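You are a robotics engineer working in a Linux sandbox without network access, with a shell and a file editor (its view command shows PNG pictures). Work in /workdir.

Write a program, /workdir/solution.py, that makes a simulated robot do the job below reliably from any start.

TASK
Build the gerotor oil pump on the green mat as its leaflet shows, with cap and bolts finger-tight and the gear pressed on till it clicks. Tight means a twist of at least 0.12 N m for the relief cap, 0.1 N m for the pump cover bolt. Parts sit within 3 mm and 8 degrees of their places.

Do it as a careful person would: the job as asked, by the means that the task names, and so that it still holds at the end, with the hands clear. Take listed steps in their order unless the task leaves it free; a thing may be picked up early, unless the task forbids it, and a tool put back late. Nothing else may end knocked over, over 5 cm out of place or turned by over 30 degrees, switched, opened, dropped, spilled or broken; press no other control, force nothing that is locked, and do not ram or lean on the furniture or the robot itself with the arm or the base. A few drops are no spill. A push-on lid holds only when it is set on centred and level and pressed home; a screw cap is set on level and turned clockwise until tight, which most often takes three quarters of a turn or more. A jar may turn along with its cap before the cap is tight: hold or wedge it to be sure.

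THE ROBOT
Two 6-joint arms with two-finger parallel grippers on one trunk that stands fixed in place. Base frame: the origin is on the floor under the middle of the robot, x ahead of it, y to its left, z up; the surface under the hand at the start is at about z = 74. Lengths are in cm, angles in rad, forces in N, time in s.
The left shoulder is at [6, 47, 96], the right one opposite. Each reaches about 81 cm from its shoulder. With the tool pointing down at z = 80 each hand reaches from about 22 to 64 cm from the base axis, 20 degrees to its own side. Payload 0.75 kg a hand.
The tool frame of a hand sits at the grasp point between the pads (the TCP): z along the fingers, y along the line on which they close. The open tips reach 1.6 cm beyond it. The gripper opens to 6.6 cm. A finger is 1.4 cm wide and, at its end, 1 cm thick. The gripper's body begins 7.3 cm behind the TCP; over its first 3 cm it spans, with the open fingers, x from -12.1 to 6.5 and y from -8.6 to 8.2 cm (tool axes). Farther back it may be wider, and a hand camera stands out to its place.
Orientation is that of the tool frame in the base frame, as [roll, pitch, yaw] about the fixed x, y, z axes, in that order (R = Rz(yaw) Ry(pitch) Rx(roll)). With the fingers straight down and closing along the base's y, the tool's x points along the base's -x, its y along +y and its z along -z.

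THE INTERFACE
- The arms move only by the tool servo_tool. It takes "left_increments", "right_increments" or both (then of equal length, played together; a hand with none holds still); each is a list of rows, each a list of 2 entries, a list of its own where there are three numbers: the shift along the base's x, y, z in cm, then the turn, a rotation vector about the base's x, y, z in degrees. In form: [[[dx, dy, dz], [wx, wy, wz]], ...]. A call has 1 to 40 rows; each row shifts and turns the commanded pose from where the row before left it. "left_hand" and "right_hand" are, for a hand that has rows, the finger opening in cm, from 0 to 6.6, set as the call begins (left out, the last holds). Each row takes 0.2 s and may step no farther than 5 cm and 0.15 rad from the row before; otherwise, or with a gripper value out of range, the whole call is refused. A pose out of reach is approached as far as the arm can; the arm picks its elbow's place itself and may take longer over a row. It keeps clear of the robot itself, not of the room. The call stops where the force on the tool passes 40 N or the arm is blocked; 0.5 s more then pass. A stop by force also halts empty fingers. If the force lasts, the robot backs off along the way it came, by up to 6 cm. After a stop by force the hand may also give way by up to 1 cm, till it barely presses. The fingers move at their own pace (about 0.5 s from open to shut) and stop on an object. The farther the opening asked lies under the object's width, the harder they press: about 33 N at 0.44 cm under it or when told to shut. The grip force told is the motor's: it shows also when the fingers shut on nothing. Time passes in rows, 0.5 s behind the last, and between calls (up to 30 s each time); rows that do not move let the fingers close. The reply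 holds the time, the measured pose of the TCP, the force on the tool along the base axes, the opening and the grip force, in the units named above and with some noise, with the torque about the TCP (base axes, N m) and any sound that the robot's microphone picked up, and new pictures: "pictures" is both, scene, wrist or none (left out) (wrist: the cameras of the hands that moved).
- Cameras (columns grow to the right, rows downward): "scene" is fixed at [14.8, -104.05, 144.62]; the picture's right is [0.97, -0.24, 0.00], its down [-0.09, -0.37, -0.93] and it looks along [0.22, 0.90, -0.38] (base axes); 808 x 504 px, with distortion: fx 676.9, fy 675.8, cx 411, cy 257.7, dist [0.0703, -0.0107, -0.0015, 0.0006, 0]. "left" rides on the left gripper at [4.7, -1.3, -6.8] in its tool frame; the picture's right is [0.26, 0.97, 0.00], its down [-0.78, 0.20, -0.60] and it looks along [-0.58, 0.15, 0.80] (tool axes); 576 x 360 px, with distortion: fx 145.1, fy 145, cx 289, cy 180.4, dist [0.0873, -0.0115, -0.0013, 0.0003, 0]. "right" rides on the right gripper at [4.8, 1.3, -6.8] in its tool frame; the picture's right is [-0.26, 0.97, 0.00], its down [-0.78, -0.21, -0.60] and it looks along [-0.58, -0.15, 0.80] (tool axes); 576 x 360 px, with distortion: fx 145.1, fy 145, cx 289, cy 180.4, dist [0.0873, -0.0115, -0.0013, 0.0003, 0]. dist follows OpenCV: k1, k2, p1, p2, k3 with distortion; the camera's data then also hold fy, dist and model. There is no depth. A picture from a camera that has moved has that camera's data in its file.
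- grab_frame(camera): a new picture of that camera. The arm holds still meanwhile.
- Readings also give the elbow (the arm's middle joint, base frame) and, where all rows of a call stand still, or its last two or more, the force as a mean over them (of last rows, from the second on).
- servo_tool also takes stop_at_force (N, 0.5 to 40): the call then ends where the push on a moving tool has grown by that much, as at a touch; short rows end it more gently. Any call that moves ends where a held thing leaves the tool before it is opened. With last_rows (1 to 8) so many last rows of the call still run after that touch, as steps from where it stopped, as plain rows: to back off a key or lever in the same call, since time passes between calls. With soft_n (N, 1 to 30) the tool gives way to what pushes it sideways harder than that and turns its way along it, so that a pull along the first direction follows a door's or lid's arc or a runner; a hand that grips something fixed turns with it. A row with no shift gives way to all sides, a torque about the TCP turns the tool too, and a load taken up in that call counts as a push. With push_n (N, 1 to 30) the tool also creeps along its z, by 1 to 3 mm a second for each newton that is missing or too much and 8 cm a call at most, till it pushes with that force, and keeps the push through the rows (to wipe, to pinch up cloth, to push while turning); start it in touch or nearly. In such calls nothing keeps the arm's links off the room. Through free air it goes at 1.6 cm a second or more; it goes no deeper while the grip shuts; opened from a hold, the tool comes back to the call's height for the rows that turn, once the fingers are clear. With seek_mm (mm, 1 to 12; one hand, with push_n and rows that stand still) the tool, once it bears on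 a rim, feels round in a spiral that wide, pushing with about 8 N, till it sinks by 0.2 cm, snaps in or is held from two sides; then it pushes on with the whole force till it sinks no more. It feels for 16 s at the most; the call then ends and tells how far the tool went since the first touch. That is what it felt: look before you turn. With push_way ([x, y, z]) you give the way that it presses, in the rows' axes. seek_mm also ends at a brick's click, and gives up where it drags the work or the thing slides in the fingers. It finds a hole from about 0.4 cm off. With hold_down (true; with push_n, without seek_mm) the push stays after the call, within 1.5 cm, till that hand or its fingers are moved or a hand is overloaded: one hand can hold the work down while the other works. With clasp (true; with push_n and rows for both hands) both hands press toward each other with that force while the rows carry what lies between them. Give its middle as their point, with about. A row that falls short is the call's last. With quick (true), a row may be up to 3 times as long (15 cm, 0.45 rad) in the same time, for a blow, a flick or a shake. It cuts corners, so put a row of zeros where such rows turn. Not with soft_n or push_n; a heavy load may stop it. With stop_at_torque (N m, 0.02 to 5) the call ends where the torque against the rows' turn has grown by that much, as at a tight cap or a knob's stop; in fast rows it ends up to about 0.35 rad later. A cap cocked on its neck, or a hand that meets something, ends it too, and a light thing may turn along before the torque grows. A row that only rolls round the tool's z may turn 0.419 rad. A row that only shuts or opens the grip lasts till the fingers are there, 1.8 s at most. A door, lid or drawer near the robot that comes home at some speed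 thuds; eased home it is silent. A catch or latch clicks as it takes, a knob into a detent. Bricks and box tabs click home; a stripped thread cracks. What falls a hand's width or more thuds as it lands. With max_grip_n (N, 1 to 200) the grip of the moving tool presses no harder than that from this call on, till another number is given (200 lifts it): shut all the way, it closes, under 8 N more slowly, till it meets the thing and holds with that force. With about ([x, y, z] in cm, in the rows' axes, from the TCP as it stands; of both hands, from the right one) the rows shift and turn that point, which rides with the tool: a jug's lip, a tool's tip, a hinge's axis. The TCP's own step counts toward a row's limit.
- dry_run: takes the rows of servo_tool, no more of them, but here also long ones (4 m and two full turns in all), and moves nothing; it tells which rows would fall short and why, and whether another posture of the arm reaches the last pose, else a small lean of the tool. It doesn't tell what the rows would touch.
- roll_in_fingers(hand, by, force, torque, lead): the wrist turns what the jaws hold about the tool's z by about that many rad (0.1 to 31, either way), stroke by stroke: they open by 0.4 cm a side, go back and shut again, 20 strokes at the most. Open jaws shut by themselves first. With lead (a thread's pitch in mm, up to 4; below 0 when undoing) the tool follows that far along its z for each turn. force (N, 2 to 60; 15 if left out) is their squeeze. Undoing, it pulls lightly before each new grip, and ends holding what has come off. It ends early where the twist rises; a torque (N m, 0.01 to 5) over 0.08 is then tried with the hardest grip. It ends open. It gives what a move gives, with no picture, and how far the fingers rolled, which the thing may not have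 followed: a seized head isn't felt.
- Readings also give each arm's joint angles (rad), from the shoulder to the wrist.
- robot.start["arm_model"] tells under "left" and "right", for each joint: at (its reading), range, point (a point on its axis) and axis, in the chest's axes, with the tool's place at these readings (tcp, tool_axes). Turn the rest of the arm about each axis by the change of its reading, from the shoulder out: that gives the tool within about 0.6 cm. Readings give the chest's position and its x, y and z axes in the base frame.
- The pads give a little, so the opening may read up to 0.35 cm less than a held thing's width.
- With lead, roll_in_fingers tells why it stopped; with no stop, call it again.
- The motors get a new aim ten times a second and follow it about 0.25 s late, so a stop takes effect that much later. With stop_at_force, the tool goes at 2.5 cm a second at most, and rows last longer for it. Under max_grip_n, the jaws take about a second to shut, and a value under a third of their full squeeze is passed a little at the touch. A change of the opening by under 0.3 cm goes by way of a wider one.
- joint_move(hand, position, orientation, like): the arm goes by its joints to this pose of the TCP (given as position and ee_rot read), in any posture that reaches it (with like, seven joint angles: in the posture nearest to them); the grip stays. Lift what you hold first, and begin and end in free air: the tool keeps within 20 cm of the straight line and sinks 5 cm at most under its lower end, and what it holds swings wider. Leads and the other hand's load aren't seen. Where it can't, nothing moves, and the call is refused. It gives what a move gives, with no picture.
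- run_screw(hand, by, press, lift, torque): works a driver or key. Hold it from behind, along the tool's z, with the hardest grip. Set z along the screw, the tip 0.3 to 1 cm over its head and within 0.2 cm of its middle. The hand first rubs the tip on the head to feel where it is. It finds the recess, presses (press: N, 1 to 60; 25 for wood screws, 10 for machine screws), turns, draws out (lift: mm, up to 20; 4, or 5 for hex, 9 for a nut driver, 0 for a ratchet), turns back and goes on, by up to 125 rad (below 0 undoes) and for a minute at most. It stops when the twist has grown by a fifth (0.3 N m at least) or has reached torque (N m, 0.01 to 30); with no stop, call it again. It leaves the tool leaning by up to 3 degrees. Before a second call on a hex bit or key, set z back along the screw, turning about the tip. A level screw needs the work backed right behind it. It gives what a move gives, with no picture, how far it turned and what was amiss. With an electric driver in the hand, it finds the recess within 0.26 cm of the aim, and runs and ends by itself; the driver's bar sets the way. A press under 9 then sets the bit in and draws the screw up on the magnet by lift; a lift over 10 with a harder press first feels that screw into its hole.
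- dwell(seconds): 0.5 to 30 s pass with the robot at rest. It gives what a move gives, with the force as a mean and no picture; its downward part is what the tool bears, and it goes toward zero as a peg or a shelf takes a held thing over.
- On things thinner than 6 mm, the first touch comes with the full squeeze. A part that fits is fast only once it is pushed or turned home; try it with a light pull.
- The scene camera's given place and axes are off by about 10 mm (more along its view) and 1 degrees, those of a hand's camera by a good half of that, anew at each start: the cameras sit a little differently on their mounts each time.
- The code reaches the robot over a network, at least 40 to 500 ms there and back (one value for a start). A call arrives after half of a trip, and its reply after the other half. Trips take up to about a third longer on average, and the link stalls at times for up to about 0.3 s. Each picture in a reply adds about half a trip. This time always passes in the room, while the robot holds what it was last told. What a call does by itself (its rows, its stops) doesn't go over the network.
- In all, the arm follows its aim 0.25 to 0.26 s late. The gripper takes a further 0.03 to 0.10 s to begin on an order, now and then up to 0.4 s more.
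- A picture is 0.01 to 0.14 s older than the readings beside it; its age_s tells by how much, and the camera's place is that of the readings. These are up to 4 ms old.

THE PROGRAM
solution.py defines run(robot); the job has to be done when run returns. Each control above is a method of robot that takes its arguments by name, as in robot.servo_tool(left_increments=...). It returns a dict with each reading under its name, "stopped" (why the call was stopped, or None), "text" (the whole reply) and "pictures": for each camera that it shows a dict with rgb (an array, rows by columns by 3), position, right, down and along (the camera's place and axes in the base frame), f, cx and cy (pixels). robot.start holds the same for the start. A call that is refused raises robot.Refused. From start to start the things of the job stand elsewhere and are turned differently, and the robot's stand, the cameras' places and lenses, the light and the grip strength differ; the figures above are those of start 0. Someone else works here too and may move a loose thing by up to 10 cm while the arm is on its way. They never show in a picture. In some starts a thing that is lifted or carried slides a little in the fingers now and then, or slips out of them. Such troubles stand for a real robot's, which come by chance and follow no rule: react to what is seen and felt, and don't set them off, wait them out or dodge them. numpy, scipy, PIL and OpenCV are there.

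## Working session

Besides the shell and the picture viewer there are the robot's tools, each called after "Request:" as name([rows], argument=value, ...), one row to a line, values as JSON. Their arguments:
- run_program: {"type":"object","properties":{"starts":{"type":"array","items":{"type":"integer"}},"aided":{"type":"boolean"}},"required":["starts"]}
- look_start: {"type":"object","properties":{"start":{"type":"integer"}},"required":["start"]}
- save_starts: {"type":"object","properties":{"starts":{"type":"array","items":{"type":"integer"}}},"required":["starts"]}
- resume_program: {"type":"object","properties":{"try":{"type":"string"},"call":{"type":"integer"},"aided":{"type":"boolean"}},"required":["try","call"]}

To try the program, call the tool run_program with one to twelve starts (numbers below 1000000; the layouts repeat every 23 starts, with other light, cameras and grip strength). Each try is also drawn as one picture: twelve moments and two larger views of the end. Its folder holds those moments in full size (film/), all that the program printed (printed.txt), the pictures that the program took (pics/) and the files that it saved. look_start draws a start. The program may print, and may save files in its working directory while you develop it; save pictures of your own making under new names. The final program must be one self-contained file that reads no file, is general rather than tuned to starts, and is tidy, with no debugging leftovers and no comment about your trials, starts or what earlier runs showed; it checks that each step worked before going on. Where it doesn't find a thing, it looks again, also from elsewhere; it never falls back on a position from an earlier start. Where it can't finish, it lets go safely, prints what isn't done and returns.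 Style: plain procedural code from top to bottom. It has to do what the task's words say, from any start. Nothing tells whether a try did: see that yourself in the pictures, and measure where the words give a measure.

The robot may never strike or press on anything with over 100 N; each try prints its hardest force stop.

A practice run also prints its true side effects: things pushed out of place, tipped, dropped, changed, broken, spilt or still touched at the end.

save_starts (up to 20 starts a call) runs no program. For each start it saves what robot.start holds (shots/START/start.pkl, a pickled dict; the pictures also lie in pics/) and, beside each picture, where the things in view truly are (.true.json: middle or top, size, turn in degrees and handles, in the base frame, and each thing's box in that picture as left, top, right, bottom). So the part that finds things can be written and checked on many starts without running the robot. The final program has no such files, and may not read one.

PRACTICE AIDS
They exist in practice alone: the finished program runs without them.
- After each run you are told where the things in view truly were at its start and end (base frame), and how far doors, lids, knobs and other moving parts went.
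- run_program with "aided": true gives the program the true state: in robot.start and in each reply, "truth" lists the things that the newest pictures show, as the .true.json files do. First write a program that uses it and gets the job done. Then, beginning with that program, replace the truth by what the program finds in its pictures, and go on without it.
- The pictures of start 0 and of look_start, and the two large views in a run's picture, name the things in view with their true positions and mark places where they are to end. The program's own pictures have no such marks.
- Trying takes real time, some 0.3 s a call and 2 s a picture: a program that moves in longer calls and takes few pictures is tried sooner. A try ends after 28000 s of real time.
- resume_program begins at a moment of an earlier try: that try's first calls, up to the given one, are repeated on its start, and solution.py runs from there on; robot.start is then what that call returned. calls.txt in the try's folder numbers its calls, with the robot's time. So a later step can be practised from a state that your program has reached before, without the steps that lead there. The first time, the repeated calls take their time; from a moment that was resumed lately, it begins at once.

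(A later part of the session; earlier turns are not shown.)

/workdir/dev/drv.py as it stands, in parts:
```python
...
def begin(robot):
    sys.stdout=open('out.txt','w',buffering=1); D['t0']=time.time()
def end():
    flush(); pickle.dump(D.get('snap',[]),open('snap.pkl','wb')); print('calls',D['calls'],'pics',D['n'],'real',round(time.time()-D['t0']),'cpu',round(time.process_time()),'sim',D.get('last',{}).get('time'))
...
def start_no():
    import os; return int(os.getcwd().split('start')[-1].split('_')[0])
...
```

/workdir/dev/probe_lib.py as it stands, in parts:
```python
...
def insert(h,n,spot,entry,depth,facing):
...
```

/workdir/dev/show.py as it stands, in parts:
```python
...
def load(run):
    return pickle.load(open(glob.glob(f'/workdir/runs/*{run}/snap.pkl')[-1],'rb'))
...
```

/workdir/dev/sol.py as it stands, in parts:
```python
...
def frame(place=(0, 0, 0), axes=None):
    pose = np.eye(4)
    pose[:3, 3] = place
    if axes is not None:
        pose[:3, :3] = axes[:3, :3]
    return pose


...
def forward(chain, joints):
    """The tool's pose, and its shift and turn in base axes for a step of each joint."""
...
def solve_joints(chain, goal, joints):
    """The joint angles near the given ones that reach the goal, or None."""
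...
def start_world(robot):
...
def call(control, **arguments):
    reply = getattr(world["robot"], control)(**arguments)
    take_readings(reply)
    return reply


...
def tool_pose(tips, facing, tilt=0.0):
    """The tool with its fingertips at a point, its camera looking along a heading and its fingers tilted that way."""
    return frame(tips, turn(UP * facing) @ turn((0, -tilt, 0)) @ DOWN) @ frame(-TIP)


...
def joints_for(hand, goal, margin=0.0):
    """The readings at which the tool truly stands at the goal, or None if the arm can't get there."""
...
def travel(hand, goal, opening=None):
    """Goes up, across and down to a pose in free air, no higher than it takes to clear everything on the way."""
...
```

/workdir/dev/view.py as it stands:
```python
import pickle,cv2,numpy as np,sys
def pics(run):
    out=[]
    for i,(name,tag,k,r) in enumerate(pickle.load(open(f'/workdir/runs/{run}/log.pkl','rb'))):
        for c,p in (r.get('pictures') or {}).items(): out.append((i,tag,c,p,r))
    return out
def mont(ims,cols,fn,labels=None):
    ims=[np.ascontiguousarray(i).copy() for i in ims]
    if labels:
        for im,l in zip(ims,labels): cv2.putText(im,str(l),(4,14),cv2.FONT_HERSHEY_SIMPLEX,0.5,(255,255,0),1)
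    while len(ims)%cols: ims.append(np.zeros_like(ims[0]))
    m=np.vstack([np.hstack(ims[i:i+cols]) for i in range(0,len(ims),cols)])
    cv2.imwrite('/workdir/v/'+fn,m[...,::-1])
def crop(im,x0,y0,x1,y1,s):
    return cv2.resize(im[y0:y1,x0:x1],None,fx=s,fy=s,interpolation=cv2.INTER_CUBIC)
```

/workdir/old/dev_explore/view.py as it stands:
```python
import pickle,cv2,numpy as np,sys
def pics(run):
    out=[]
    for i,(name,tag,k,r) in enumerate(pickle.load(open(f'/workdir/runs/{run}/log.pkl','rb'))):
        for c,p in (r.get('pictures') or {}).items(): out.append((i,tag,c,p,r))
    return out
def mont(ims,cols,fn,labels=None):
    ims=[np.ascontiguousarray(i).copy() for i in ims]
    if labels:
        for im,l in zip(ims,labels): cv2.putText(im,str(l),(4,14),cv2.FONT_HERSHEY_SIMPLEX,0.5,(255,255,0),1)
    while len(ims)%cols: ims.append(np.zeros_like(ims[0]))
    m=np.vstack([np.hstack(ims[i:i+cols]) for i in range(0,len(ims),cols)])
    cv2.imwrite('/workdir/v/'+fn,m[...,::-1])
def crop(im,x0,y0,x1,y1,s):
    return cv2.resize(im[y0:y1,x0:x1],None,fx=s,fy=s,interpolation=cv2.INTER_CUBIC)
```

```bash
cd /workdir && cat > dev/o.sh <<'EOF'
#!/bin/bash
# usage: o.sh RUN from-pattern keep-regex
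awk "/$2/{f=1} f" /workdir/runs/$1*/out.txt | grep -E "$3" | sed 's/ | est-true/ |/; s/foot //; s/slack.*//; s/truth //; s/  */ /g' | cut -c1-170
EOF
chmod +x dev/o.sh; dev/o.sh 013_start52 "== pick cover" "==|truth (cover|bolt|gear)|down|STOP|Error|in body" | head -75; echo; head -c 900 runs/013_start52/calls.txt; cat dev/c_fric.py | head -32
```

```text
== pick cover
 cover [59.0, 27.4, 75.0] yaw 179.0 tilt 0 [74.0, 76.0] | [-0. 0.02 -0. ] yaw -0.4 lean 0.1 
 cover [59.1, 27.3, 78.4] yaw 178.0 tilt 0 [77.4, 79.4] | [ 0.08 0.04 -0.06] yaw -0.6 lean 0.9 
== insert cover
 cover [45.6, 6.3, 82.2] yaw -150.0 tilt 1 [81.1, 83.3] | [ 0.06 -0.11 0.05] yaw -0.1 lean 0.3 
 down [ 0.21 -0.18 -3.79] call 136 tip [45.24 6.22 81.44] F [-0.6, -0.1, 2.8] tw 0.018 w 2.74 27.7 
 down [ 0.06 -0.09 -2.88] call 137 tip [45.37 6.13 80.53] F [5.4, -5.7, 2.9] tw 0.020 w 2.74 27.9 
 down [ 0.07 -0.11 -2.2 ] call 138 tip [45.36 6.16 79.85] F [3.7, -2.7, 4.2] tw -0.040 w 2.74 28.5 
 down [ 0.25 -0.27 -1.15] call 139 tip [45.19 6.29 78.8 ] F [-14.9, 15.9, 0.4] tw -0.007 w 2.74 27.9 
 down [ 0.18 -0.17 -0.33] call 140 tip [45.26 6.21 77.99] F [-10.3, 9.6, 3.6] tw -0.001 w 2.74 27.3 
 down [-0.01 -0.01 -0.17] call 141 tip [45.44 6.06 77.83] F [-4.1, 3.0, 6.3] tw -0.079 w 2.74 28.0 
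 down [-0.04 0.01 -0.12] call 142 tip [45.47 6.04 77.78] F [-4.2, 4.6, 9.7] tw -0.048 w 2.74 28.3 
 down [-0.04 0.01 -0.12] call 143 tip [45.47 6.04 77.78] F [-12.3, 11.7, 7.3] tw -0.011 w 2.74 27.6 
 cover [45.6, 6.3, 77.8] yaw -150.0 tilt 0 [76.8, 78.8] | [ 0.1 -0.09 0.01] yaw -0.3 lean 0.4 
 cover [45.6, 6.3, 77.8] yaw -150.0 tilt 0 [76.8, 78.8] | [ 0.04 -0.02 -0.03] yaw 0.0 lean 0.1 
 in body [0.04 0.08 2.81] -179.65097525682205
== pick bolt 1
 bolt 1 [32.5, 17.1, 75.8] yaw -90.0 tilt 0 [74.5, 77.1] | [ 0. 0.04 -0.02] yaw -0.1 lean 0.0 
 bolt 1 [32.6, 17.0, 79.4] yaw -91.0 tilt 1 [78.1, 80.7] | [ 0. 0.05 -0.04] yaw 0.8 lean 0.3 
== insert bolt 1
 bolt 1 [49.7, 8.7, 79.2] yaw -30.0 tilt 1 [77.9, 80.5] | [ 0.18 -0.07 -0.2 ] yaw 0.6 lean 0.4 
 down [ 0.06 -0.09 -1.39] call 185 tip [49.52 8.7 79.21] F [-13.5, 10.3, 3.5] tw -0.017 w 1.18 27.4 
 down [ 0.02 -0.12 -0.74] call 186 tip [49.57 8.73 78.56] F [-0.1, 1.2, 11.9] tw 0.033 w 1.19 27.9 
 down [-0. -0.1 -0.72] call 187 tip [49.59 8.72 78.54] F [0.3, 1.3, 13.9] tw -0.016 w 1.18 28.1 
 bolt 1 [49.7, 8.8, 78.0] yaw -30.0 tilt 0 [76.7, 79.3] | [ 0.24 -0.12 -0.21] yaw -0.1 lean 0.3 
 bolt 1 [49.7, 9.1, 78.0] yaw -150.0 tilt 0 [76.7, 79.3] | [-0.04 -0.14 -0.17] yaw 0.2 lean 2.3 
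 bolt 1 [49.4, 9.2, 78.0] yaw 91.0 tilt 0 [76.7, 79.3] | [0.03 0.12 0.16] yaw -1.8 lean 4.6 
 bolt 1 [49.3, 9.2, 77.9] yaw -15.0 tilt 0 [76.6, 79.2] | [0.14 0.75 0.77] yaw -16.8 lean 5.1 
 bolt 1 [49.3, 9.2, 77.9] yaw 7.0 tilt 0 [76.6, 79.2] | [0.31 0.99 1.25] yaw -163.5 lean 2.1 
 bolt 1 [49.3, 9.2, 77.9] yaw 8.0 tilt 0 [76.6, 79.2] | [0.47 1.25 2.19] yaw 76.3 lean 6.2 
 bolt 1 [49.3, 9.2, 77.9] yaw 8.0 tilt 0 [76.6, 79.2] | [0.67 1.42 2.8 ] yaw -46.1 lean 5.7 
 bolt 1 [49.3, 9.2, 77.9] yaw 8.0 tilt 0 [76.6, 79.2] | [0.9 1.7 3.32] yaw -161.9 lean 2.4 
 bolt 1 [49.3, 9.2, 77.9] yaw 8.0 tilt 0 [76.6, 79.2] | [0.73 1.96 3.97] yaw 78.7 lean 5.9 
 bolt 1 [49.3, 9.2, 77.9] yaw 8.0 tilt 0 [76.6, 79.2] | [0.63 1.78 4.53] yaw -40.2 lean 3.8 
 bolt 1 [49.3, 9.2, 77.9] yaw 8.0 tilt 0 [76.6, 79.2] | [0.47 1.72 5.68] yaw -159.5 lean 1.6 
 bolt 1 [49.3, 9.2, 77.9] yaw 8.0 tilt 0 [76.6, 79.2] | [0.72 1.75 6.54] yaw 80.0 lean 5.3 
 bolt 1 [49.3, 9.2, 77.9] yaw 8.0 tilt 0 [76.6, 79.2] | [0.74 2.09 7.64] yaw -47.9 lean 4.5 
 bolt 1 [49.3, 9.2, 77.9] yaw 8.0 tilt 0 [76.6, 79.2] | [0.39 2.28 8.13] yaw -167.4 lean 3.4 
 bolt 1 [49.3, 9.2, 77.9] yaw 8.0 tilt 0 [76.6, 79.2] | [0.16 2.69 8.79] yaw 73.1 lean 6.9 
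 bolt 1 [49.3, 9.2, 77.9] yaw 8.0 tilt 0 [76.6, 79.2] | [-0.05 2.86 9.36] yaw -46.9 lean 4.8 
 bolt 1 [49.3, 9.2, 77.9] yaw 8.0 tilt 0 [76.6, 79.2] | [-0.68 3.17 9.45] yaw -166.3 lean 4.8 
 bolt 1 [49.3, 9.2, 77.9] yaw 8.0 tilt 0 [76.6, 79.2] | [-1.12 3.23 9.86] yaw -165.7 lean 7.6 
== pick gear
 gear [45.5, -9.2, 74.9] yaw 98.0 tilt 0 [74.0, 75.8] | [ 0.07 -0.08 -0.01] yaw 0.3 lean 0.1 
 gear [45.7, -9.1, 78.3] yaw 99.0 tilt 1 [77.3, 79.2] | [ 0.13 -0.07 0. ] yaw 0.2 lean 0.5 
== put gear
 gear [41.8, 22.4, 77.0] yaw 123.0 tilt 1 [76.0, 78.0] | [0.03 0.04 0.02] yaw 0.3 lean 0.3 
 down call 409 tip [42.4 21.71 75.22] F [-9.9, 5.3, 7.3] tw -0.095 w 1.96 28.1 
 down call 410 tip [42.46 21.67 75.23] F [-9.3, 5.5, 5.8] tw -0.005 w 1.96 28.1 
 gear [42.2, 21.9, 74.9] yaw 122.0 tilt 0 [74.0, 75.8] | [ 0.04 -0.03 -0.02] yaw -0.0 lean 0.5 
 gear [42.3, 21.7, 74.9] yaw 122.0 tilt 0 [74.0, 75.8] | [ 0.08 0. -0.01] yaw -0.1 lean 0.0 
== pick gear
 gear [42.3, 21.6, 74.9] yaw 123.0 tilt 0 [74.0, 75.8] | [ 0.08 0.1 -0. ] yaw -0.8 lean 0.0 
 gear [42.6, 21.5, 78.5] yaw 122.0 tilt 1 [77.6, 79.5] | [0.11 0.1 0.02] yaw 0.5 lean 0.8 
== insert gear
 STOP 431 stopped in row 8 (left hand): the held thing left the tool; the commanded pose is now the measured one
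 gear [42.7, 21.4, 74.9] yaw 132.0 tilt 0 [74.0, 75.8] | [ 2.81 -15.24 7.33] yaw -33.5 lean 0.4 
 down [-0.02 0.11 -2.29] call 445 tip [45.55 5.99 82.33] F [1.1, 0.3, 5.0] tw -0.003 w 0.0 21.7 
 down [ 0.02 0.01 -1.73] call 446 tip [45.5 6.07 81.78] F [5.4, -3.9, 5.1] tw -0.010 w 0.0 21.9 
 down [ 0.14 -0.09 -0.86] call 447 tip [45.4 6.18 80.91] F [-6.1, 4.9, 6.3] tw 0.007 w 0.0 21.0 
 down [-0.06 0.14 -0.93] call 448 tip [45.59 5.96 80.97] F [-17.2, 17.7, 10.7] tw 0.009 w 0.0 21.6 
 gear [42.7, 21.4, 74.9] yaw 132.0 tilt 0 [74.0, 75.8] | [ 2.85 -15.4 5.86] yaw -33.3 lean 0.6 
 gear [42.7, 21.4, 74.9] yaw 132.0 tilt 0 [74.0, 75.8] | [ 2.69 -15.14 5.77] yaw -33.3 lean 0.3 
 gear [42.7, 21.4, 74.9] yaw 132.0 tilt 0 [74.0, 75.8] | [ 2.65 -15.04 5.78] yaw -33.3 lean 0.5 
 gear [42.7, 21.4, 74.9] yaw 132.0 tilt 0 [74.0, 75.8] | [ 2.54 -14.92 5.83] yaw -33.2 lean 0.7 
 gear [42.7, 21.4, 74.9] yaw 132.0 tilt 0 [74.0, 75.8] | [ 2.34 -14.68 5.89] yaw -33.1 lean 0.6 
 STOP 458 stopped in row 4 (left hand): the force on the tool passed its limit at 40 N (the readings are from after the stop); the commanded pose is now the measured one
 gear [42.7, 21.4, 74.9] yaw 132.0 tilt 0 [74.0, 75.8] | [ 2.34 -14.67 5.92] yaw -33.1 lean 0.9 
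 STOP 460 stopped in row 4 (left hand): the force on the tool passed its limit at 40 N (the readings are from after the stop); the commanded pose is now the measured one
 gear [42.7, 21.4, 74.9] yaw 132.0 tilt 0 [74.0, 75.8] | [ 2.3 -14.64 5.82] yaw -33.1 lean 0.9 
 STOP 462 stopped in row 4 (left hand): the force on the tool passed its limit at 40 N (the readings are from after the stop); the commanded pose is now the measured one
 gear [42.7, 21.4, 74.9] yaw 132.0 tilt 0 [74.0, 75.8] | [ 2.24 -14.58 5.86] yaw -33.1 lean 1.1 
 gear [42.7, 21.4, 74.9] yaw 132.0 tilt 0 [74.0, 75.8] | [ 2.11 -14.59 5.86] yaw -33.6 lean 1.1 
 in body [-0.05 0.88 5.9 ] 63.25584737993966

1 3.8 s servo_tool
2 6.4 s servo_tool
3 7.5 s servo_tool
4 9.6 s servo_tool
5 10.7 s servo_tool
6 13.0 s servo_tool
7 14.2 s servo_tool
8 16.0 s servo_tool
9 17.1 s servo_tool
10 20.2 s servo_tool
11 21.3 s servo_tool
12 25.7 s servo_tool
13 28.0 s servo_tool
14 29.1 s servo_tool
15 31.3 s servo_tool
16 32.4 s servo_tool
17 34.4 s servo_tool
18 35.5 s servo_tool
19 36.6 s servo_tool
20 37.7 s servo_tool
21 38.8 s servo_tool
22 41.0 s servo_tool
23 42.1 s servo_tool
24 44.0 s servo_tool
25 45.5 s servo_tool
26 47.2 s servo_tool
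27 48.4 s servo_tool
28 50.5 s servo_tool
29 53.4 s servo_tool
30 54.5 s servo_tool
31 55.6 s servo_tool
32 57.7 s servo_tool
33 58.8 s servo_tool
34 59.9 s servo_tool
35 60.9 s servo_tool
36 62.0 s servo_tool
37 63.1 s servo_tool
38 64.3 s servo_tool
39 66.0 s servo_tool
40 67.1 s servo_tool
41 68.2 s servo_tool
42 69.3 s servo_tool
43 70.4 s servo_tool
44 71.5 s from p4_arm import *
import pickle
np.set_printoptions(suppress=True,precision=1,linewidth=200)
def readT(st,h): return frame(st[h+'_position'],Rotation.from_euler('xyz',st[h+'_ee_rot']).as_matrix())
ALL=[]
for run in ('005_start2','005_start20','005_start11','006_start8','007_start8','008_start8'):
    st=pickle.load(open(f'../runs/{run}/start.pkl','rb')); L=pickle.load(open(f'../runs/{run}/log.pkl','rb'))
    for h in ('left','right'):
        ch=make_chain(st,h); cmd=readT(st,h); D=[]; qp=np.array(st[h+'_joint angles'])[JOINTS]; qc=qp
        for n,t,k,r in L:
            rows=k.get(h+'_increments')
            if not rows: continue
            path=[qc]
            for d,w in rows:
                cmd=frame(cmd[:3,3]+d,turn(np.radians(w))@cmd[:3,:3]); path.append(solve_joints(ch,cmd,path[-1]))
            qc=path[-1]; path=np.array(path)
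            q=solve_joints(ch,readT(r,h),np.array(r[h+'_joint angles'])[JOINTS]); J=forward(ch,q)[1]
            tau=J[:3].T@np.array(r[h+'_force'])/100+J[3:].T@np.array(r[h+'_ft_torque'])
            # direction of last substantial motion
            dr=np.zeros(6)
            for j in range(6):
                d=qc[j]-path[::-1,j]; big=np.flatnonzero(np.abs(d)>.06)
                if len(big) and (d[:big[0]]*np.sign(d[big[0]])>-.002).all(): dr[j]=np.sign(d[big[0]])
            D.append(np.r_[qc-q,tau,dr,q,J[2]]); qp=q
        if len(D)<10: continue
        D=np.array(D); ALL.append(D); print(run,h,len(D))
        for j in range(6):
            e=D[:,j]*1e3; tau=D[:,6+j]; A=np.c_[tau,np.ones(len(e))]; x=np.linalg.lstsq(A,e,rcond=None)[0]
            f=lambda s:(f'{e[D[:,12+j]==s].mean():6.1f}+-{e[D[:,12+j]==s].std():4.1f} tau {tau[D[:,12+j]==s].mean():5.2f}+-{tau[D[:,12+j]==s].std():4.2f}' if (D[:,12+j]==s).sum()>1 else '')
            if run in('005_start2','005_start20','008_start8'): print('  ',j,f'kp {-1e3/x[0]:7.1f} e0 {x[1]:5.1f} res {(e-A@x).std():4.1f} | + {f(1)} | - {f(-1)}')
pickle.dump(ALL,open('fric.pkl','wb'))
```

```bash
cd /workdir && dev/o.sh 013_start75 "== pick body" "==|truth body|lift|shut|STOP|Error|in hand|grip" | head -32
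```

```text
== pick body
grip 0.36573767520965034 (array([3.14, 1.67, 1.6 ]), np.float64(-1.0821041362364843), np.float64(0.878945198070911)) 0.0
 body [45.1, 7.0, 76.0] yaw 30.0 tilt 0 [74.0, 78.1] | [ 0.07 -0.11 0.01] yaw -0.4 lean 0.0 
 STOP 25 stopped in row 1 (left hand): the force on the tool passed its limit at 40 N (the readings are from after the stop); the commanded pose is now the measured one
 shut call 25 tip [47.9 8.71 76.81] F [9.0, -8.7, 2.9] tw -0.004 w 0.36 0.2 
 in hand body [ 0.75 -3.46 4.54] axis [-0.02 -0. -1. ] sd [0.01 0.01 0.02 0. 0. 0. ]
 lift call 29 tip [47.94 8.69 80.37] F [4.8, -5.2, -6.1] tw 0.024 w 0.41 0.0 
 in hand body [ 0.75 -3.46 4.54] axis [-0.02 -0. -1. ] sd [0.2 0.2 0.2 0.1 0.1 0.05]
 body [45.1, 7.0, 76.0] yaw 30.0 tilt 0 [74.0, 78.1] | [ 0.09 -0.09 3.61] yaw -0.5 lean 0.4 
== put body
 body [45.1, 7.0, 76.0] yaw 30.0 tilt 0 [74.0, 78.1] | [-1.41 8. 2.4 ] yaw -8.8 lean 0.6 
 body [45.1, 7.0, 76.0] yaw 30.0 tilt 0 [74.0, 78.1] | [-1.28 7.74 -0.03] yaw -9.4 lean 0.2 
 body [45.1, 7.0, 76.0] yaw 30.0 tilt 0 [74.0, 78.1] | [-1.22 7.72 0.05] yaw -9.4 lean 0.0 
== pick body
grip 0.2520513601703658 (array([3.14, 1.67, 1.6 ]), np.float64(-1.0821041362364843), np.float64(0.878945198070911)) 0.0
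 body [45.1, 7.0, 76.0] yaw 30.0 tilt 0 [74.0, 78.1] | [-1.22 7.72 0.05] yaw -9.4 lean 0.0 
 shut call 53 tip [46.65 16.48 75.63] F [6.8, -6.5, -6.4] tw -0.002 w 0.0 25.4 
 in hand body [ 0.24 -3.6 3.31] axis [-0. -0. -1.] sd [0.45 0.45 0.06 0.01 0.01 0.12]
 lift call 57 tip [46.79 16.44 79.16] F [-2.5, 1.2, -7.5] tw 0.001 w 0.0 25.4 
 in hand body [ 0.24 -3.61 3.31] axis [-0. -0. -1.] sd [0.49 0.49 0.21 0.1 0.1 0.13]
 body [45.1, 7.0, 76.0] yaw 30.0 tilt 0 [74.0, 78.1] | [-1.11 7.65 3.61] yaw -9.3 lean 0.1 
== put body
 body [45.1, 7.0, 76.0] yaw 30.0 tilt 0 [74.0, 78.1] | [-0.54 1.92 2.05] yaw -12.8 lean 0.4 
 STOP 66 stopped in row 1 (left hand): the force on the tool passed its limit at 40 N (the readings are from after the stop); the commanded pose is now the measured one
 body [45.2, 7.2, 76.0] yaw 29.0 tilt 0 [74.0, 78.1] | [-0.2 1.71 1.18] yaw -12.0 lean 0.8 
 body [45.1, 7.0, 76.0] yaw 30.0 tilt 0 [74.0, 78.1] | [0. 2.03 0.05] yaw -13.1 lean 0.0 
== pick cap
grip 1.8286256720069347 (array([0. , 0. , 0.4]), np.float64(5.235987755982989), 2.17) 26.0
 shut call 84 tip [ 37.09 -11.52 74.4 ] F [-8.5, 18.0, 4.5] tw -0.026 w 2.13 32.9 
 in hand cap [ 0.57 -0. 1.97] axis [-0.43 0. -0.9 ] sd [0.04 0.05 0.04 0.01 0.01 0.03]
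 lift call 88 tip [ 37.24 -11.44 77.84] F [2.1, -1.5, -7.8] tw 0.030 w 2.13 32.7 
 in hand cap [0.5 0.01 2.03] axis [-0.43 0. -0.9 ] sd [0.03 0.04 0.03 0.01 0.01 0.02]
```

```bash
cd /workdir/dev && python3 c_fric.py 2>&1 | cut -c1-150 | head -40; sed -n '/== pick body/,+14p' ../runs/013_start75/out.txt | cut -c1-200; python3 - <<'EOF'
import pickle,numpy as np
np.set_printoptions(suppress=True,precision=3,linewidth=200)
R=[]
for s in range(23):
    st=pickle.load(open(f'/workdir/shots/{s}/start.pkl','rb'))
    for h in('left','right'):
        r=np.array(st[h+'_ee_rot']); R.append([(r[0])%(2*np.pi)-np.pi,r[1],r[2]%(2*np.pi)-np.pi])
R=np.array(R); print(R[::2].mean(0),R[::2].std(0),R[1::2].mean(0),R[1::2].std(0))
EOF
python3 show.py 013_start75 6,7,8 ; echo ok
```

```text
005_start2 left 74
   0 kp   356.3 e0   4.4 res  4.0 | +    8.3+- 5.6 tau -0.25+-0.30 | -    1.6+- 2.9 tau  0.05+-0.25
   1 kp  -200.6 e0 -18.5 res 19.8 | +    8.2+- 7.8 tau  1.47+-1.74 | -  -35.7+- 9.4 tau -0.50+-1.46
   2 kp   558.0 e0   4.1 res 18.7 | +   14.1+-16.2 tau -5.10+-0.86 | -   -9.1+-14.1 tau  5.40+-0.74
   3 kp -1363.9 e0 -12.3 res  8.7 | +  | - 
   4 kp  1246.3 e0 -14.3 res 22.4 | +   -5.9+-18.4 tau -2.48+-3.04 | -  -12.5+-21.5 tau  2.54+-2.62
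   5 kp    19.2 e0   6.9 res  6.0 | +    9.1+- 7.0 tau -0.01+-0.03 | -    3.1+- 4.4 tau  0.02+-0.02
005_start2 right 68
   0 kp   423.3 e0   6.2 res  3.7 | +    6.7+- 1.9 tau -0.05+-0.26 | -    9.1+- 3.8 tau  0.12+-0.20
   1 kp  -218.1 e0  -9.1 res 23.1 | +   17.5+- 7.0 tau  0.95+-1.50 | -  -30.3+- 9.6 tau -0.16+-1.29
   2 kp   416.1 e0 -13.4 res 16.6 | +    0.9+-18.8 tau -4.80+-0.74 | -  -28.2+-12.5 tau  4.36+-1.16
   3 kp   223.7 e0 -15.2 res  9.3 | +  | - 
   4 kp -32367.7 e0  -6.9 res 18.0 | +   -1.5+-17.3 tau -2.09+-2.67 | -  -12.0+-19.7 tau  1.08+-2.99
   5 kp  -819.0 e0   9.1 res  7.5 | +   13.0+- 9.6 tau -0.02+-0.03 | -    5.2+- 5.9 tau  0.04+-0.03
005_start20 left 68
   0 kp   270.0 e0   4.2 res  5.3 | +   12.0+- 5.1 tau -0.22+-0.10 | -    1.8+- 4.3 tau  0.34+-0.33
   1 kp  -584.7 e0 -10.7 res 25.0 | +   11.6+-11.5 tau  0.65+-1.64 | -  -31.8+-14.8 tau  0.28+-1.46
   2 kp   357.5 e0  -3.2 res 18.4 | +   10.4+-17.9 tau -4.37+-0.78 | -  -13.3+-20.9 tau  4.75+-0.63
   3 kp   130.8 e0  -9.7 res 11.7 | +  | - 
   4 kp -1698.1 e0  -9.4 res 19.3 | +   -8.9+-19.3 tau -1.90+-2.59 | -  -11.9+-20.6 tau  1.19+-2.78
   5 kp    17.0 e0   4.4 res  7.6 | +    8.7+- 7.9 tau -0.03+-0.04 | -    2.6+- 3.5 tau  0.03+-0.02
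005_start20 right 62
   0 kp   305.7 e0   5.3 res  5.8 | +    9.1+- 2.8 tau -0.06+-0.35 | -   -1.8+- 3.4 tau  0.43+-0.18
   1 kp  -164.9 e0 -20.7 res 22.5 | +    7.3+-14.8 tau  1.44+-1.80 | -  -40.2+-13.3 tau -0.62+-0.96
   2 kp   428.2 e0   7.1 res 22.7 | +   15.2+-16.1 tau -4.98+-0.84 | -  -11.2+-28.9 tau  5.51+-0.52
   3 kp  -154.0 e0 -14.8 res 11.8 | +  | - 
   4 kp  5856.4 e0 -14.1 res 22.2 | +  -16.5+-25.0 tau -2.81+-2.88 | -  -11.7+-23.1 tau  1.53+-3.29
   5 kp   -24.5 e0   8.0 res  7.4 | +    4.4+- 7.0 tau -0.02+-0.01 | -    7.0+- 6.9 tau  0.01+-0.03
005_start11 left 50
005_start11 right 68
006_start8 left 70
007_start8 left 36
008_start8 left 43
   0 kp   409.8 e0   4.8 res  2.2 | +  | - 
   1 kp   156.9 e0  -1.2 res 13.7 | +   15.7+- 0.8 tau -0.62+-2.08 | - 
   2 kp   634.1 e0 -18.8 res  7.0 | +  -12.6+- 3.0 tau -3.36+-0.95 | -  -29.2+- 6.4 tau  4.32+-0.11
   3 kp   490.0 e0 -11.4 res  1.8 | +  | - 
   4 kp -1621.7 e0   6.3 res  3.9 | +  | -    3.6+- 0.3 tau  1.42+-1.69
   5 kp    21.6 e0  10.3 res  2.8 | +  | - 
== pick body
grip 0.36573767520965034 (array([3.14, 1.67, 1.6 ]), np.float64(-1.0821041362364843), np.float64(0.878945198070911)) 0.0
  pic 1 call 11 left body:0.82/229/0 cover:0.77/44/0
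  pic 2 call 14 left body:0.82/414/2 cover:0.76/298/2
  pic 3 call 16 left body:0.76/417/0 cover:0.70/318/1
miss [-0.34  0.41 -1.22  0.01  0.01  0.  ]
   truth body [45.1, 7.0, 76.0] yaw 30.0 tilt 0 foot [74.0, 78.1] | est-true [ 0.07 -0.11  0.01] yaw -0.4 lean 0.0 
  pic 4 call 24 left body:0.71/402/1 cover:0.70/272/0
   STOP 25 stopped in row 1 (left hand): the force on the tool passed its limit at 40 N (the readings are from after the stop); the commanded pose is now the measured one
   shut call 25 tip [47.9   8.71 76.81] F [9.0, -8.7, 2.9] tw -0.004 w 0.36 0.2 slack [-1. 18.  5. -0.  2.  2.]
   in hand body [ 0.75 -3.46  4.54] axis [-0.02 -0.   -1.  ] sd [0.01 0.01 0.02 0.   0.   0.  ]
  pic 5 call 26 left body:0.71/352/0 cover:0.71/278/0
   lift call 29 tip [47.94  8.69 80.37] F [4.8, -5.2, -6.1] tw 0.024 w 0.41 0.0 slack [ -1. -18.  -5.   1.   2.  -1.]
   in hand body [ 0.75 -3.46  4.54] axis [-0.02 -0.   -1.  ] sd [0.2  0.2  0.2  0.1  0.1  0.05]
   truth body [45.1, 7.0, 76.0] yaw 30.0 tilt 0 foot [74.0, 78.1] | est-true [ 0.09 -0.09  3.61] yaw -0.5 lean 0.4 
== pick body
grip 0.2520513601703658 (array([3.14, 1.67, 1.6 ]), np.float64(-1.0821041362364843), np.float64(0.878945198070911)) 0.0
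  pic 9 call 42 left body:0.05/417/4 cover:0.77/294/0
  pic 10 call 44 left body:0.06/408/1 cover:0.78/261/0
  pic 11 call 46 left body:0.05/428/5 cover:0.75/240/0
miss [-0.04  0.01  0.02  0.    0.    0.  ]
   truth body [45.1, 7.0, 76.0] yaw 30.0 tilt 0 foot [74.0, 78.1] | est-true [-1.22  7.72  0.05] yaw -9.4 lean 0.0 
  pic 12 call 52 left body:0.05/370/13 cover:0.68/240/0
   shut call 53 tip [46.65 16.48 75.63] F [6.8, -6.5, -6.4] tw -0.002 w 0.0 25.4 slack [  1. -17.  -3.  -1.   2.   2.]
   in hand body [ 0.24 -3.6   3.31] axis [-0. -0. -1.] sd [0.45 0.45 0.06 0.01 0.01 0.12]
  pic 13 call 54 left body:0.04/327/14 cover:0.69/286/0
   lift call 57 tip [46.79 16.44 79.16] F [-2.5, 1.2, -7.5] tw 0.001 w 0.0 25.4 slack [ -1. -18.  -5.   2.   2.  -1.]
   in hand body [ 0.24 -3.61  3.31] axis [-0. -0. -1.] sd [0.49 0.49 0.21 0.1  0.1  0.13]
   truth body [45.1, 7.0, 76.0] yaw 30.0 tilt 0 foot [74.0, 78.1] | est-true [-1.11  7.65  3.61] yaw -9.3 lean 0.1 
== put body
[-0.01  -0.007 -0.001] [0.003 0.002 0.001] [ 0.008 -0.008  0.001] [0.003 0.002 0.001]
ok
```

```bash
cd /workdir
cat > solution.py <<'EOF'
import sys; sys.path.insert(0,'/workdir/dev')
from probe_lib import *
import pickle
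def run(robot):
    begin(robot); L=[]
    try:
        start_world(robot); rng=np.random.default_rng(start_no())
        aim={h:frame(world[h]['read'][:3,3],DOWN) for h in HANDS}; qa={h:solve_joints(world[h]['chain'],aim[h],world[h]['joints']) for h in HANDS}
        def go(target,tag,n=None):
            rows={}
            n=n or int(max(np.abs(target[h]-qa[h]).max()/.05 for h in HANDS))+2
            for k0 in range(0,n,40):
                for h in HANDS:
                    P=[forward(world[h]['chain'],qa[h]+(target[h]-qa[h])*k/n)[0] for k in range(k0,min(n,k0+40)+1)]
                    rows[h+'_increments']=[[s[:3].tolist(),np.degrees(s[3:]).tolist()] for s in (gap(a,b) for a,b in zip(P,P[1:]))]
                r=sol.call('servo_tool',**rows)
            for h in HANDS: qa[h]=target[h].copy()
            L.append((tag,{h:(qa[h].copy(),world[h]['joints'].copy(),r[h+'_force'],r[h+'_ft_torque'],forward(world[h]['chain'],world[h]['joints'])[1]) for h in HANDS}))
        def at(r,z,roll=0,tilt=0):
            out={}
            for h,sg in (('left',1),('right',-1)):
                b=-sg*.45; out[h]=joints_for(h,tool_pose((6+r*np.cos(b),sg*47+r*np.sin(b),z),b+roll,tilt))
            return out
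        go(dict(qa),'start'); go(at(40,98),'a'); go(at(40,90),'b')
        e=np.eye(6)
        for s in (1.5,-1.5,-1.5,1.5): go({h:qa[h]+s*e[5] for h in HANDS},'roll')
        for r in (38,47,55):
            go(at(r,92),'to'); go(at(r,89),'to')
            for z in np.arange(88.4,85,-.6): go(at(r,z),'down%d'%r,2)
            for z in np.arange(86,90,.6): go(at(r,z),'up%d'%r,2)
            for j,step in ((2,.006),(4,.003),(0,.002)):
                for s in [1]*5+[-1]*7: go({h:qa[h]+s*step*e[j] for h in HANDS},'j%d_%d'%(j,r),1)
    except Exception: traceback.print_exc(file=sys.stdout)
    finally: pickle.dump(L,open('L.pkl','wb')); end()
EOF
```

```text
(no output)
```

Request:
run_program(starts=[32,35,39], aided=true)

```text
start 32: the program ran to its end; ended at 205 s after 160 calls; force stops 0; side effects: none; picture: runs/014_start32/film.png
truly, at the start (base frame, cm): pump body middle [60.2, -24.0, 76.0], turned -155.0 degrees; outer rotor middle [62.8, -3.0, 74.7], turned -127.0 degrees; inner rotor with shaft middle [32.5, 0.1, 78.2], turned -65.0 degrees; pump cover middle [44.6, -19.4, 75.0], turned -88.0 degrees; brass relief plunger middle [38.4, -4.5, 74.8], turned -84.0 degrees; red relief spring middle [32.5, -19.5, 76.1], turned -90.0 degrees; pump cover bolt middle [32.5, -8.0, 75.8], turned -90.0 degrees; pump cover bolt middle [32.5, -13.5, 75.8], turned -90.0 degrees; relief cap middle [61.0, -10.6, 74.9], turned 24.0 degrees; drive gear middle [29.7, -31.8, 74.9], turned -16.0 degrees; fuel injector middle [37.8, -42.2, 78.3], turned -90.0 degrees; fuel injector middle [37.8, -47.2, 78.3], turned -90.0 degrees; injector grommet middle [31.0, -41.8, 74.7], turned -90.0 degrees; fuel injector middle [37.8, -52.2, 78.3],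 turned -90.0 degrees; injector grommet middle [31.0, -46.8, 74.7], turned -90.0 degrees; injector grommet middle [31.0, -51.8, 74.7], turned -90.0 degrees
truly, at the end (base frame, cm): pump body middle [60.2, -24.0, 76.0], turned -155.0 degrees; outer rotor middle [62.8, -3.0, 74.7], turned -127.0 degrees; inner rotor with shaft middle [32.5, 0.1, 78.2], turned -65.0 degrees; pump cover middle [44.6, -19.4, 75.0], turned -88.0 degrees; brass relief plunger middle [38.4, -4.5, 74.8], turned -84.0 degrees; red relief spring middle [32.5, -19.5, 76.1], turned -90.0 degrees; pump cover bolt middle [32.5, -8.0, 75.8], turned -90.0 degrees; pump cover bolt middle [32.5, -13.5, 75.8], turned -90.0 degrees; relief cap middle [61.0, -10.6, 74.9], turned 24.0 degrees; drive gear middle [29.7, -31.8, 74.9], turned -16.0 degrees; oil pump leaflet middle [77.7, -14.4, 95.3], turned -90.0 degrees; fuel injector middle [37.8, -42.2, 78.3], turned -90.0 degrees; fuel injector middle [37.8, -47.2, 78.3], turned -90.0 degrees; injector grommet middle [31.0, -41.8, 74.7], turned -90.0 degrees; fuel rail middle [59.3, -59.7, 77.8], turned -90.0 degrees; intake manifold middle [48.2, -59.8, 80.3], turned -90.0 degrees

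start 35: the program ran to its end; ended at 207 s after 160 calls; force stops 0; side effects: none; picture: runs/014_start35/film.png
truly, at the start (base frame, cm): pump body middle [46.5, -16.1, 76.0], turned -79.0 degrees; outer rotor middle [41.7, -1.8, 74.7], turned -163.0 degrees; inner rotor with shaft middle [32.5, 0.1, 78.2], turned -65.0 degrees; pump cover middle [55.4, -0.1, 75.0], turned -22.0 degrees; brass relief plunger middle [63.7, -11.7, 74.8], turned -17.0 degrees; red relief spring middle [32.5, -19.5, 76.1], turned -90.0 degrees; pump cover bolt middle [32.5, -8.0, 75.8], turned -90.0 degrees; pump cover bolt middle [32.5, -13.5, 75.8], turned -90.0 degrees; relief cap middle [47.2, -26.4, 74.9], turned 2.0 degrees; drive gear middle [61.9, -20.1, 74.9], turned -52.0 degrees; fuel injector middle [37.8, -42.2, 78.3], turned -90.0 degrees; fuel injector middle [37.8, -47.2, 78.3], turned -90.0 degrees; fuel injector middle [37.8, -52.2, 78.3], turned -90.0 degrees; fuel injector middle [37.8, -57.2, 78.3], turned -90.0 degrees; injector grommet middle [31.0, -41.8, 74.7], turned -90.0 degrees; injector grommet middle [31.0, -46.8, 74.7], turned -90.0 degrees
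truly, at the end (base frame, cm): pump body middle [46.5, -16.1, 76.0], turned -79.0 degrees; outer rotor middle [41.7, -1.8, 74.7], turned -163.0 degrees; inner rotor with shaft middle [32.5, 0.1, 78.2], turned -65.0 degrees; pump cover middle [55.4, -0.1, 75.0], turned -22.0 degrees; brass relief plunger middle [63.7, -11.7, 74.8], turned -17.0 degrees; red relief spring middle [32.5, -19.5, 76.1], turned -90.0 degrees; pump cover bolt middle [32.5, -8.0, 75.8], turned -90.0 degrees; pump cover bolt middle [32.5, -13.5, 75.8], turned -90.0 degrees; relief cap middle [47.2, -26.4, 74.9], turned 2.0 degrees; drive gear middle [61.9, -20.1, 74.9], turned -52.0 degrees; oil pump leaflet middle [77.9, -13.4, 95.3], turned -89.0 degrees; fuel injector middle [37.8, -42.2, 78.3], turned -90.0 degrees; fuel injector middle [37.8, -47.2, 78.3], turned -90.0 degrees; fuel rail middle [59.3, -59.7, 77.8], turned -90.0 degrees; intake manifold middle [48.2, -59.8, 80.3], turned -90.0 degrees; fuel rail leaflet middle [77.7, -59.7, 95.3], turned -90.0 degrees

start 39: the program ran to its end; ended at 184 s after 160 calls; force stops 0; side effects: none; picture: runs/014_start39/film.png
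truly, at the start (base frame, cm): pump body middle [46.2, -5.4, 76.0], turned -174.0 degrees; outer rotor middle [43.5, 9.7, 74.7], turned -19.0 degrees; inner rotor with shaft middle [32.5, 15.1, 78.2], turned -65.0 degrees; pump cover middle [62.2, 3.5, 75.0], turned -94.0 degrees; brass relief plunger middle [27.2, -21.5, 74.8], turned 50.0 degrees; red relief spring middle [32.5, -4.5, 76.1], turned -90.0 degrees; pump cover bolt middle [32.5, 7.0, 75.8], turned -90.0 degrees; pump cover bolt middle [32.5, 1.5, 75.8], turned -90.0 degrees; relief cap middle [37.3, -17.7, 74.9], turned 59.0 degrees; drive gear middle [55.3, -18.4, 74.9], turned -149.0 degrees; fuel injector middle [37.8, -27.2, 78.3], turned -90.0 degrees; fuel injector middle [37.8, -32.2, 78.3], turned -90.0 degrees; fuel injector middle [37.8, -37.2, 78.3], turned -90.0 degrees; injector grommet middle [31.0, -26.8, 74.7], turned -90.0 degrees; injector grommet middle [31.0, -31.8, 74.7], turned -90.0 degrees; fuel injector middle [37.8, -42.2, 78.3], turned -90.0 degrees
truly, at the end (base frame, cm): pump body middle [46.2, -5.4, 76.0], turned -174.0 degrees; outer rotor middle [43.5, 9.7, 74.7], turned -19.0 degrees; inner rotor with shaft middle [32.5, 15.1, 78.2], turned -65.0 degrees; pump cover middle [62.2, 3.5, 75.0], turned -94.0 degrees; brass relief plunger middle [27.2, -21.5, 74.8], turned 50.0 degrees; red relief spring middle [32.5, -4.5, 76.1], turned -90.0 degrees; pump cover bolt middle [32.5, 7.0, 75.8], turned -90.0 degrees; pump cover bolt middle [32.5, 1.5, 75.8], turned -90.0 degrees; relief cap middle [37.3, -17.7, 74.9], turned 59.0 degrees; drive gear middle [55.3, -18.4, 74.9], turned -149.0 degrees; fuel injector middle [37.8, -27.2, 78.3], turned -90.0 degrees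; fuel injector middle [37.8, -32.2, 78.3], turned -90.0 degrees; fuel rail middle [59.3, -44.7, 77.8], turned -90.0 degrees; fuel injector middle [37.8, -37.2, 78.3], turned -90.0 degrees; intake manifold middle [48.2, -44.8, 80.3], turned -90.0 degrees; injector grommet middle [31.0, -26.8, 74.7], turned -90.0 degrees
```

```bash
cd /workdir/dev && cat > c_aim.py <<'EOF'
import pickle,numpy as np
import matplotlib; matplotlib.use('Agg'); import matplotlib.pyplot as plt
np.set_printoptions(suppress=True,precision=1,linewidth=200)
fig,ax=plt.subplots(6,1,figsize=(15,11),sharex=True)
for s in (32,35,39):
    L=pickle.load(open(f'../runs/014_start{s}/L.pkl','rb'))
    for h in('left','right'):
        E=np.array([(d[h][0]-d[h][1])*1e3 for t,d in L])
        for j in range(6): ax[j].plot(E[:,j],'.-',lw=.6,ms=3,label=f'{s}{h[0]}')
tags=[t for t,d in L]
for i,t in enumerate(tags):
    if i==0 or t!=tags[i-1]:
        for a in ax: a.axvline(i-.5,c='k',lw=.3)
        ax[0].text(i,ax[0].get_ylim()[1],t,fontsize=7,rotation=45)
for j in range(6): ax[j].set_ylabel(str(j)); ax[j].grid(axis='y')
ax[5].legend(ncol=6); plt.tight_layout(); plt.savefig('../v/a.png',dpi=90)
EOF
python3 c_aim.py
```

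```text
Traceback (most recent call last):
  File "/workdir/dev/c_aim.py", line 2, in <module>
    import matplotlib; matplotlib.use('Agg'); import matplotlib.pyplot as plt
    ^^^^^^^^^^^^^^^^^
ModuleNotFoundError: No module named 'matplotlib'
```

```bash
cd /workdir/dev && cat > plot.py <<'EOF'
import numpy as np,cv2
COL=[(200,0,0),(0,0,220),(0,140,0),(0,140,220),(160,0,160),(0,0,0),(120,120,0),(120,120,120)]
def plot(panels,marks=(),W=1300,H=160,path='/workdir/v/a.png'):
    """panels: list of (title,[series...])"""
    im=np.full((H*len(panels),W,3),255,np.uint8)
    for k,(title,S) in enumerate(panels):
        lo=min(np.min(s) for s in S); hi=max(np.max(s) for s in S)+1e-9; n=max(len(s) for s in S)
        X=lambda i:int(45+(W-50)*i/n); Y=lambda v:int(k*H+H-8-(H-16)*(v-lo)/(hi-lo))
        st=10**np.floor(np.log10((hi-lo)/2)); st*=2 if (hi-lo)/st>10 else 1
        for v in np.arange(np.ceil(lo/st),hi/st)*st:
            cv2.line(im,(45,Y(v)),(W,Y(v)),(225,)*3); cv2.putText(im,'%g'%round(v,4),(12,Y(v)+4),0,.33,(0,0,0))
        for i,t in marks:
            cv2.line(im,(X(i-.5),k*H),(X(i-.5),k*H+H),(200,)*3)
            if k==0: cv2.putText(im,t,(X(i),12),0,.33,(0,0,0))
        for s,c in zip(S,COL*9): cv2.polylines(im,[np.array([(X(i),Y(v)) for i,v in enumerate(s)])],False,c,1,cv2.LINE_AA)
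        cv2.putText(im,title,(50,k*H+26),0,.5,(0,0,0)); cv2.line(im,(0,k*H),(W,k*H),(0,0,0))
    cv2.imwrite(path,im)
EOF
cat > c_aim.py <<'EOF'
import pickle,numpy as np
from plot import plot
E=[]
for s in (32,35,39):
    L=pickle.load(open(f'../runs/014_start{s}/L.pkl','rb'))
    for h in('left','right'): E.append(np.array([(d[h][0]-d[h][1])*1e3 for t,d in L]))
tags=[t for t,d in L]
plot([(str(j),[e[:,j] for e in E]) for j in range(6)],[(i,t) for i,t in enumerate(tags) if i==0 or t!=tags[i-1]])
EOF
python3 c_aim.py
```

```text
(no output)
```

View /workdir/v/a.png

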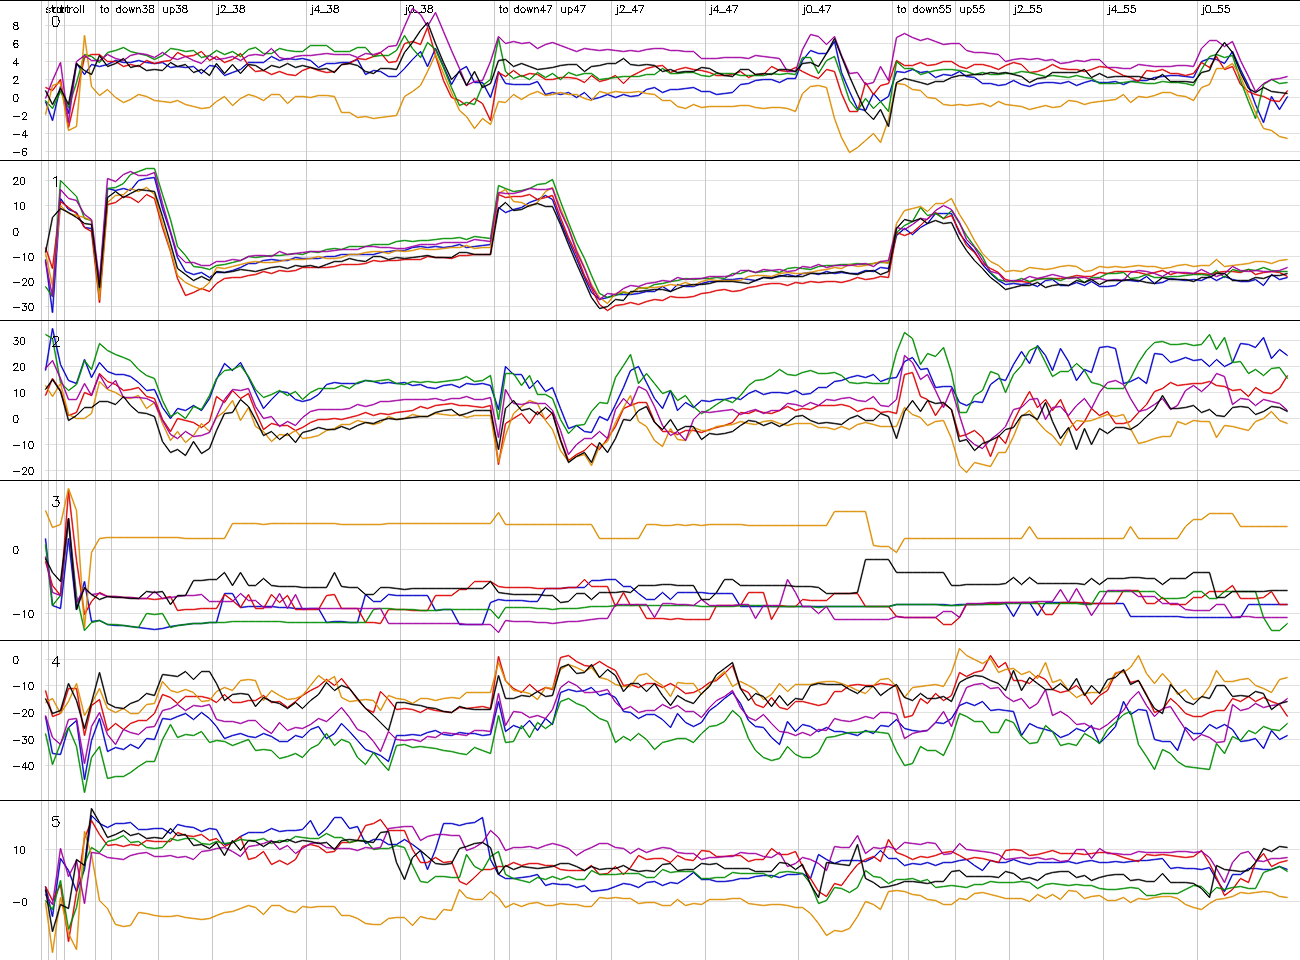

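```bash
cd /workdir/dev && cat > c_aim2.py <<'EOF'
import pickle,numpy as np
np.set_printoptions(suppress=True,precision=0,linewidth=200)
for s in (32,35,39):
    L=pickle.load(open(f'../runs/014_start{s}/L.pkl','rb'))
    for h in('left','right'):
        E=np.array([(d[h][0]-d[h][1])*1e3 for t,d in L])
        print(s,h[0],' | '.join(str(E[i]) for i in (0,2,3,4,5,6)))
        J=L[3][1][h][4]
        print('     tcp mm/mrad:',' | '.join(str((L[i][1][h][4]@(E[i]-E[2]))*[.01,.01,.01,1,1,1]) for i in (3,4,5,6)))
EOF
python3 c_aim2.py
```

```text
32 l [ -1. -11.  18.   2. -21.   3.] | [  1.  13.  21.  -9. -36.   8.] | [ -2.   8.  15.   2. -26.   6.] | [  4.   7.  13.  -9. -23.   2.] | [  3.   1.  22.  -5. -45.   6.] | [  4.   1.  16. -11. -31.  16.]
     tcp mm/mrad: [-0. -1.  3. -9.  4.  5.] | [-0. -1.  4. -0.  0. -9.] | [  1.  -2.   4. -12. -16.  -2.] | [  1.  -1.   6.  -3. -12.   5.]
32 r [  1.  -7.   9.  -2. -12.   3.] | [  2.  12.  11.  -7. -20.   3.] | [ -3.   9.   1.   9. -11.  -8.] | [  0.   7.   2.  -2. -11.   2.] | [  4.   1.  10. -10. -29.  12.] | [  5.  -0.   9.  -8. -18.  16.]
     tcp mm/mrad: [ 1.  1.  3. 14.  5. -1.] | [ 1.  1.  4.  6. -1. -2.] | [  2.   1.   4.   6. -19.  -5.] | [  0.   1.   5.   4. -10.  -9.]
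35 l [ -0. -22.  32.   1. -28.   0.] | [  1.  20.  14.  -7. -32.   4.] | [ -1.  17.  11.   4. -26.  -5.] | [  2.  14.  13.  -7. -33.  -1.] | [  5.   5.  22. -13. -50.   7.] | [  5.   4.  19. -11. -37.  10.]
     tcp mm/mrad: [ -1.  -1.   2. -10.   4.  -3.] | [ 0. -1.  3. -3. -7. -6.] | [  1.  -1.   4.  -6. -25.  -3.] | [ -0.  -1.   5.  -3. -16.   1.]
35 r [ -2.  -9.  12.   6. -16.  -0.] | [  2.  10.  13.   4. -20.   1.] | [ -4.   7.   2.  10. -16.  -6.] | [-3.  6. -0.  6. -9. -9.] | [  7.   5.  -0. -12. -21.  13.] | [  1.   4.   2.  -1. -17.   9.]
     tcp mm/mrad: [ 3.  0.  4.  9. -7. -1.] | [ 3. -0.  5.  4. -5.  4.] | [  5.   1.   6.  -5. -24.  -1.] | [  3.   1.   6.   2. -14.  -7.]
39 l [ -0. -12.  19.  -1. -21.   1.] | [  4.  17.  15.  -7. -32.  10.] | [ -3.  13.   7.   5. -23.   5.] | [  4.  12.   7.  -8. -22.   8.] | [  5.   6.  13.  -6. -39.  -0.] | [  4.   4.   9.  -7. -25.   9.]
     tcp mm/mrad: [  1.   0.   4. -11.   3.   6.] | [ 1. -0.  4. -0. -3. -3.] | [  2.  -2.   5.  -9. -17. -11.] | [  1.  -1.   7.  -5. -11.  -1.]
39 r [  1.  -8.  11.  -1. -15.   2.] | [  1.   9.  10.  -5. -19.  -1.] | [-1.  7. -1.  5. -9. -1.] | [  4.   5.   1.  -9. -16.   8.] | [  3.   3.   4.  -6. -26.   7.] | [  3.   3.   4.  -7. -16.  18.]
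     tcp mm/mrad: [ 1.  2.  4.  9.  2. -5.] | [  2.   1.   4.   0. -10.  -4.] | [  3.   2.   4.   7. -17.  -5.] | [  1.   1.   4.   2.  -9. -16.]
```

```bash
cd /workdir/dev && python3 show.py 013_start75 2,4 wn
```

```text
(no output)
```

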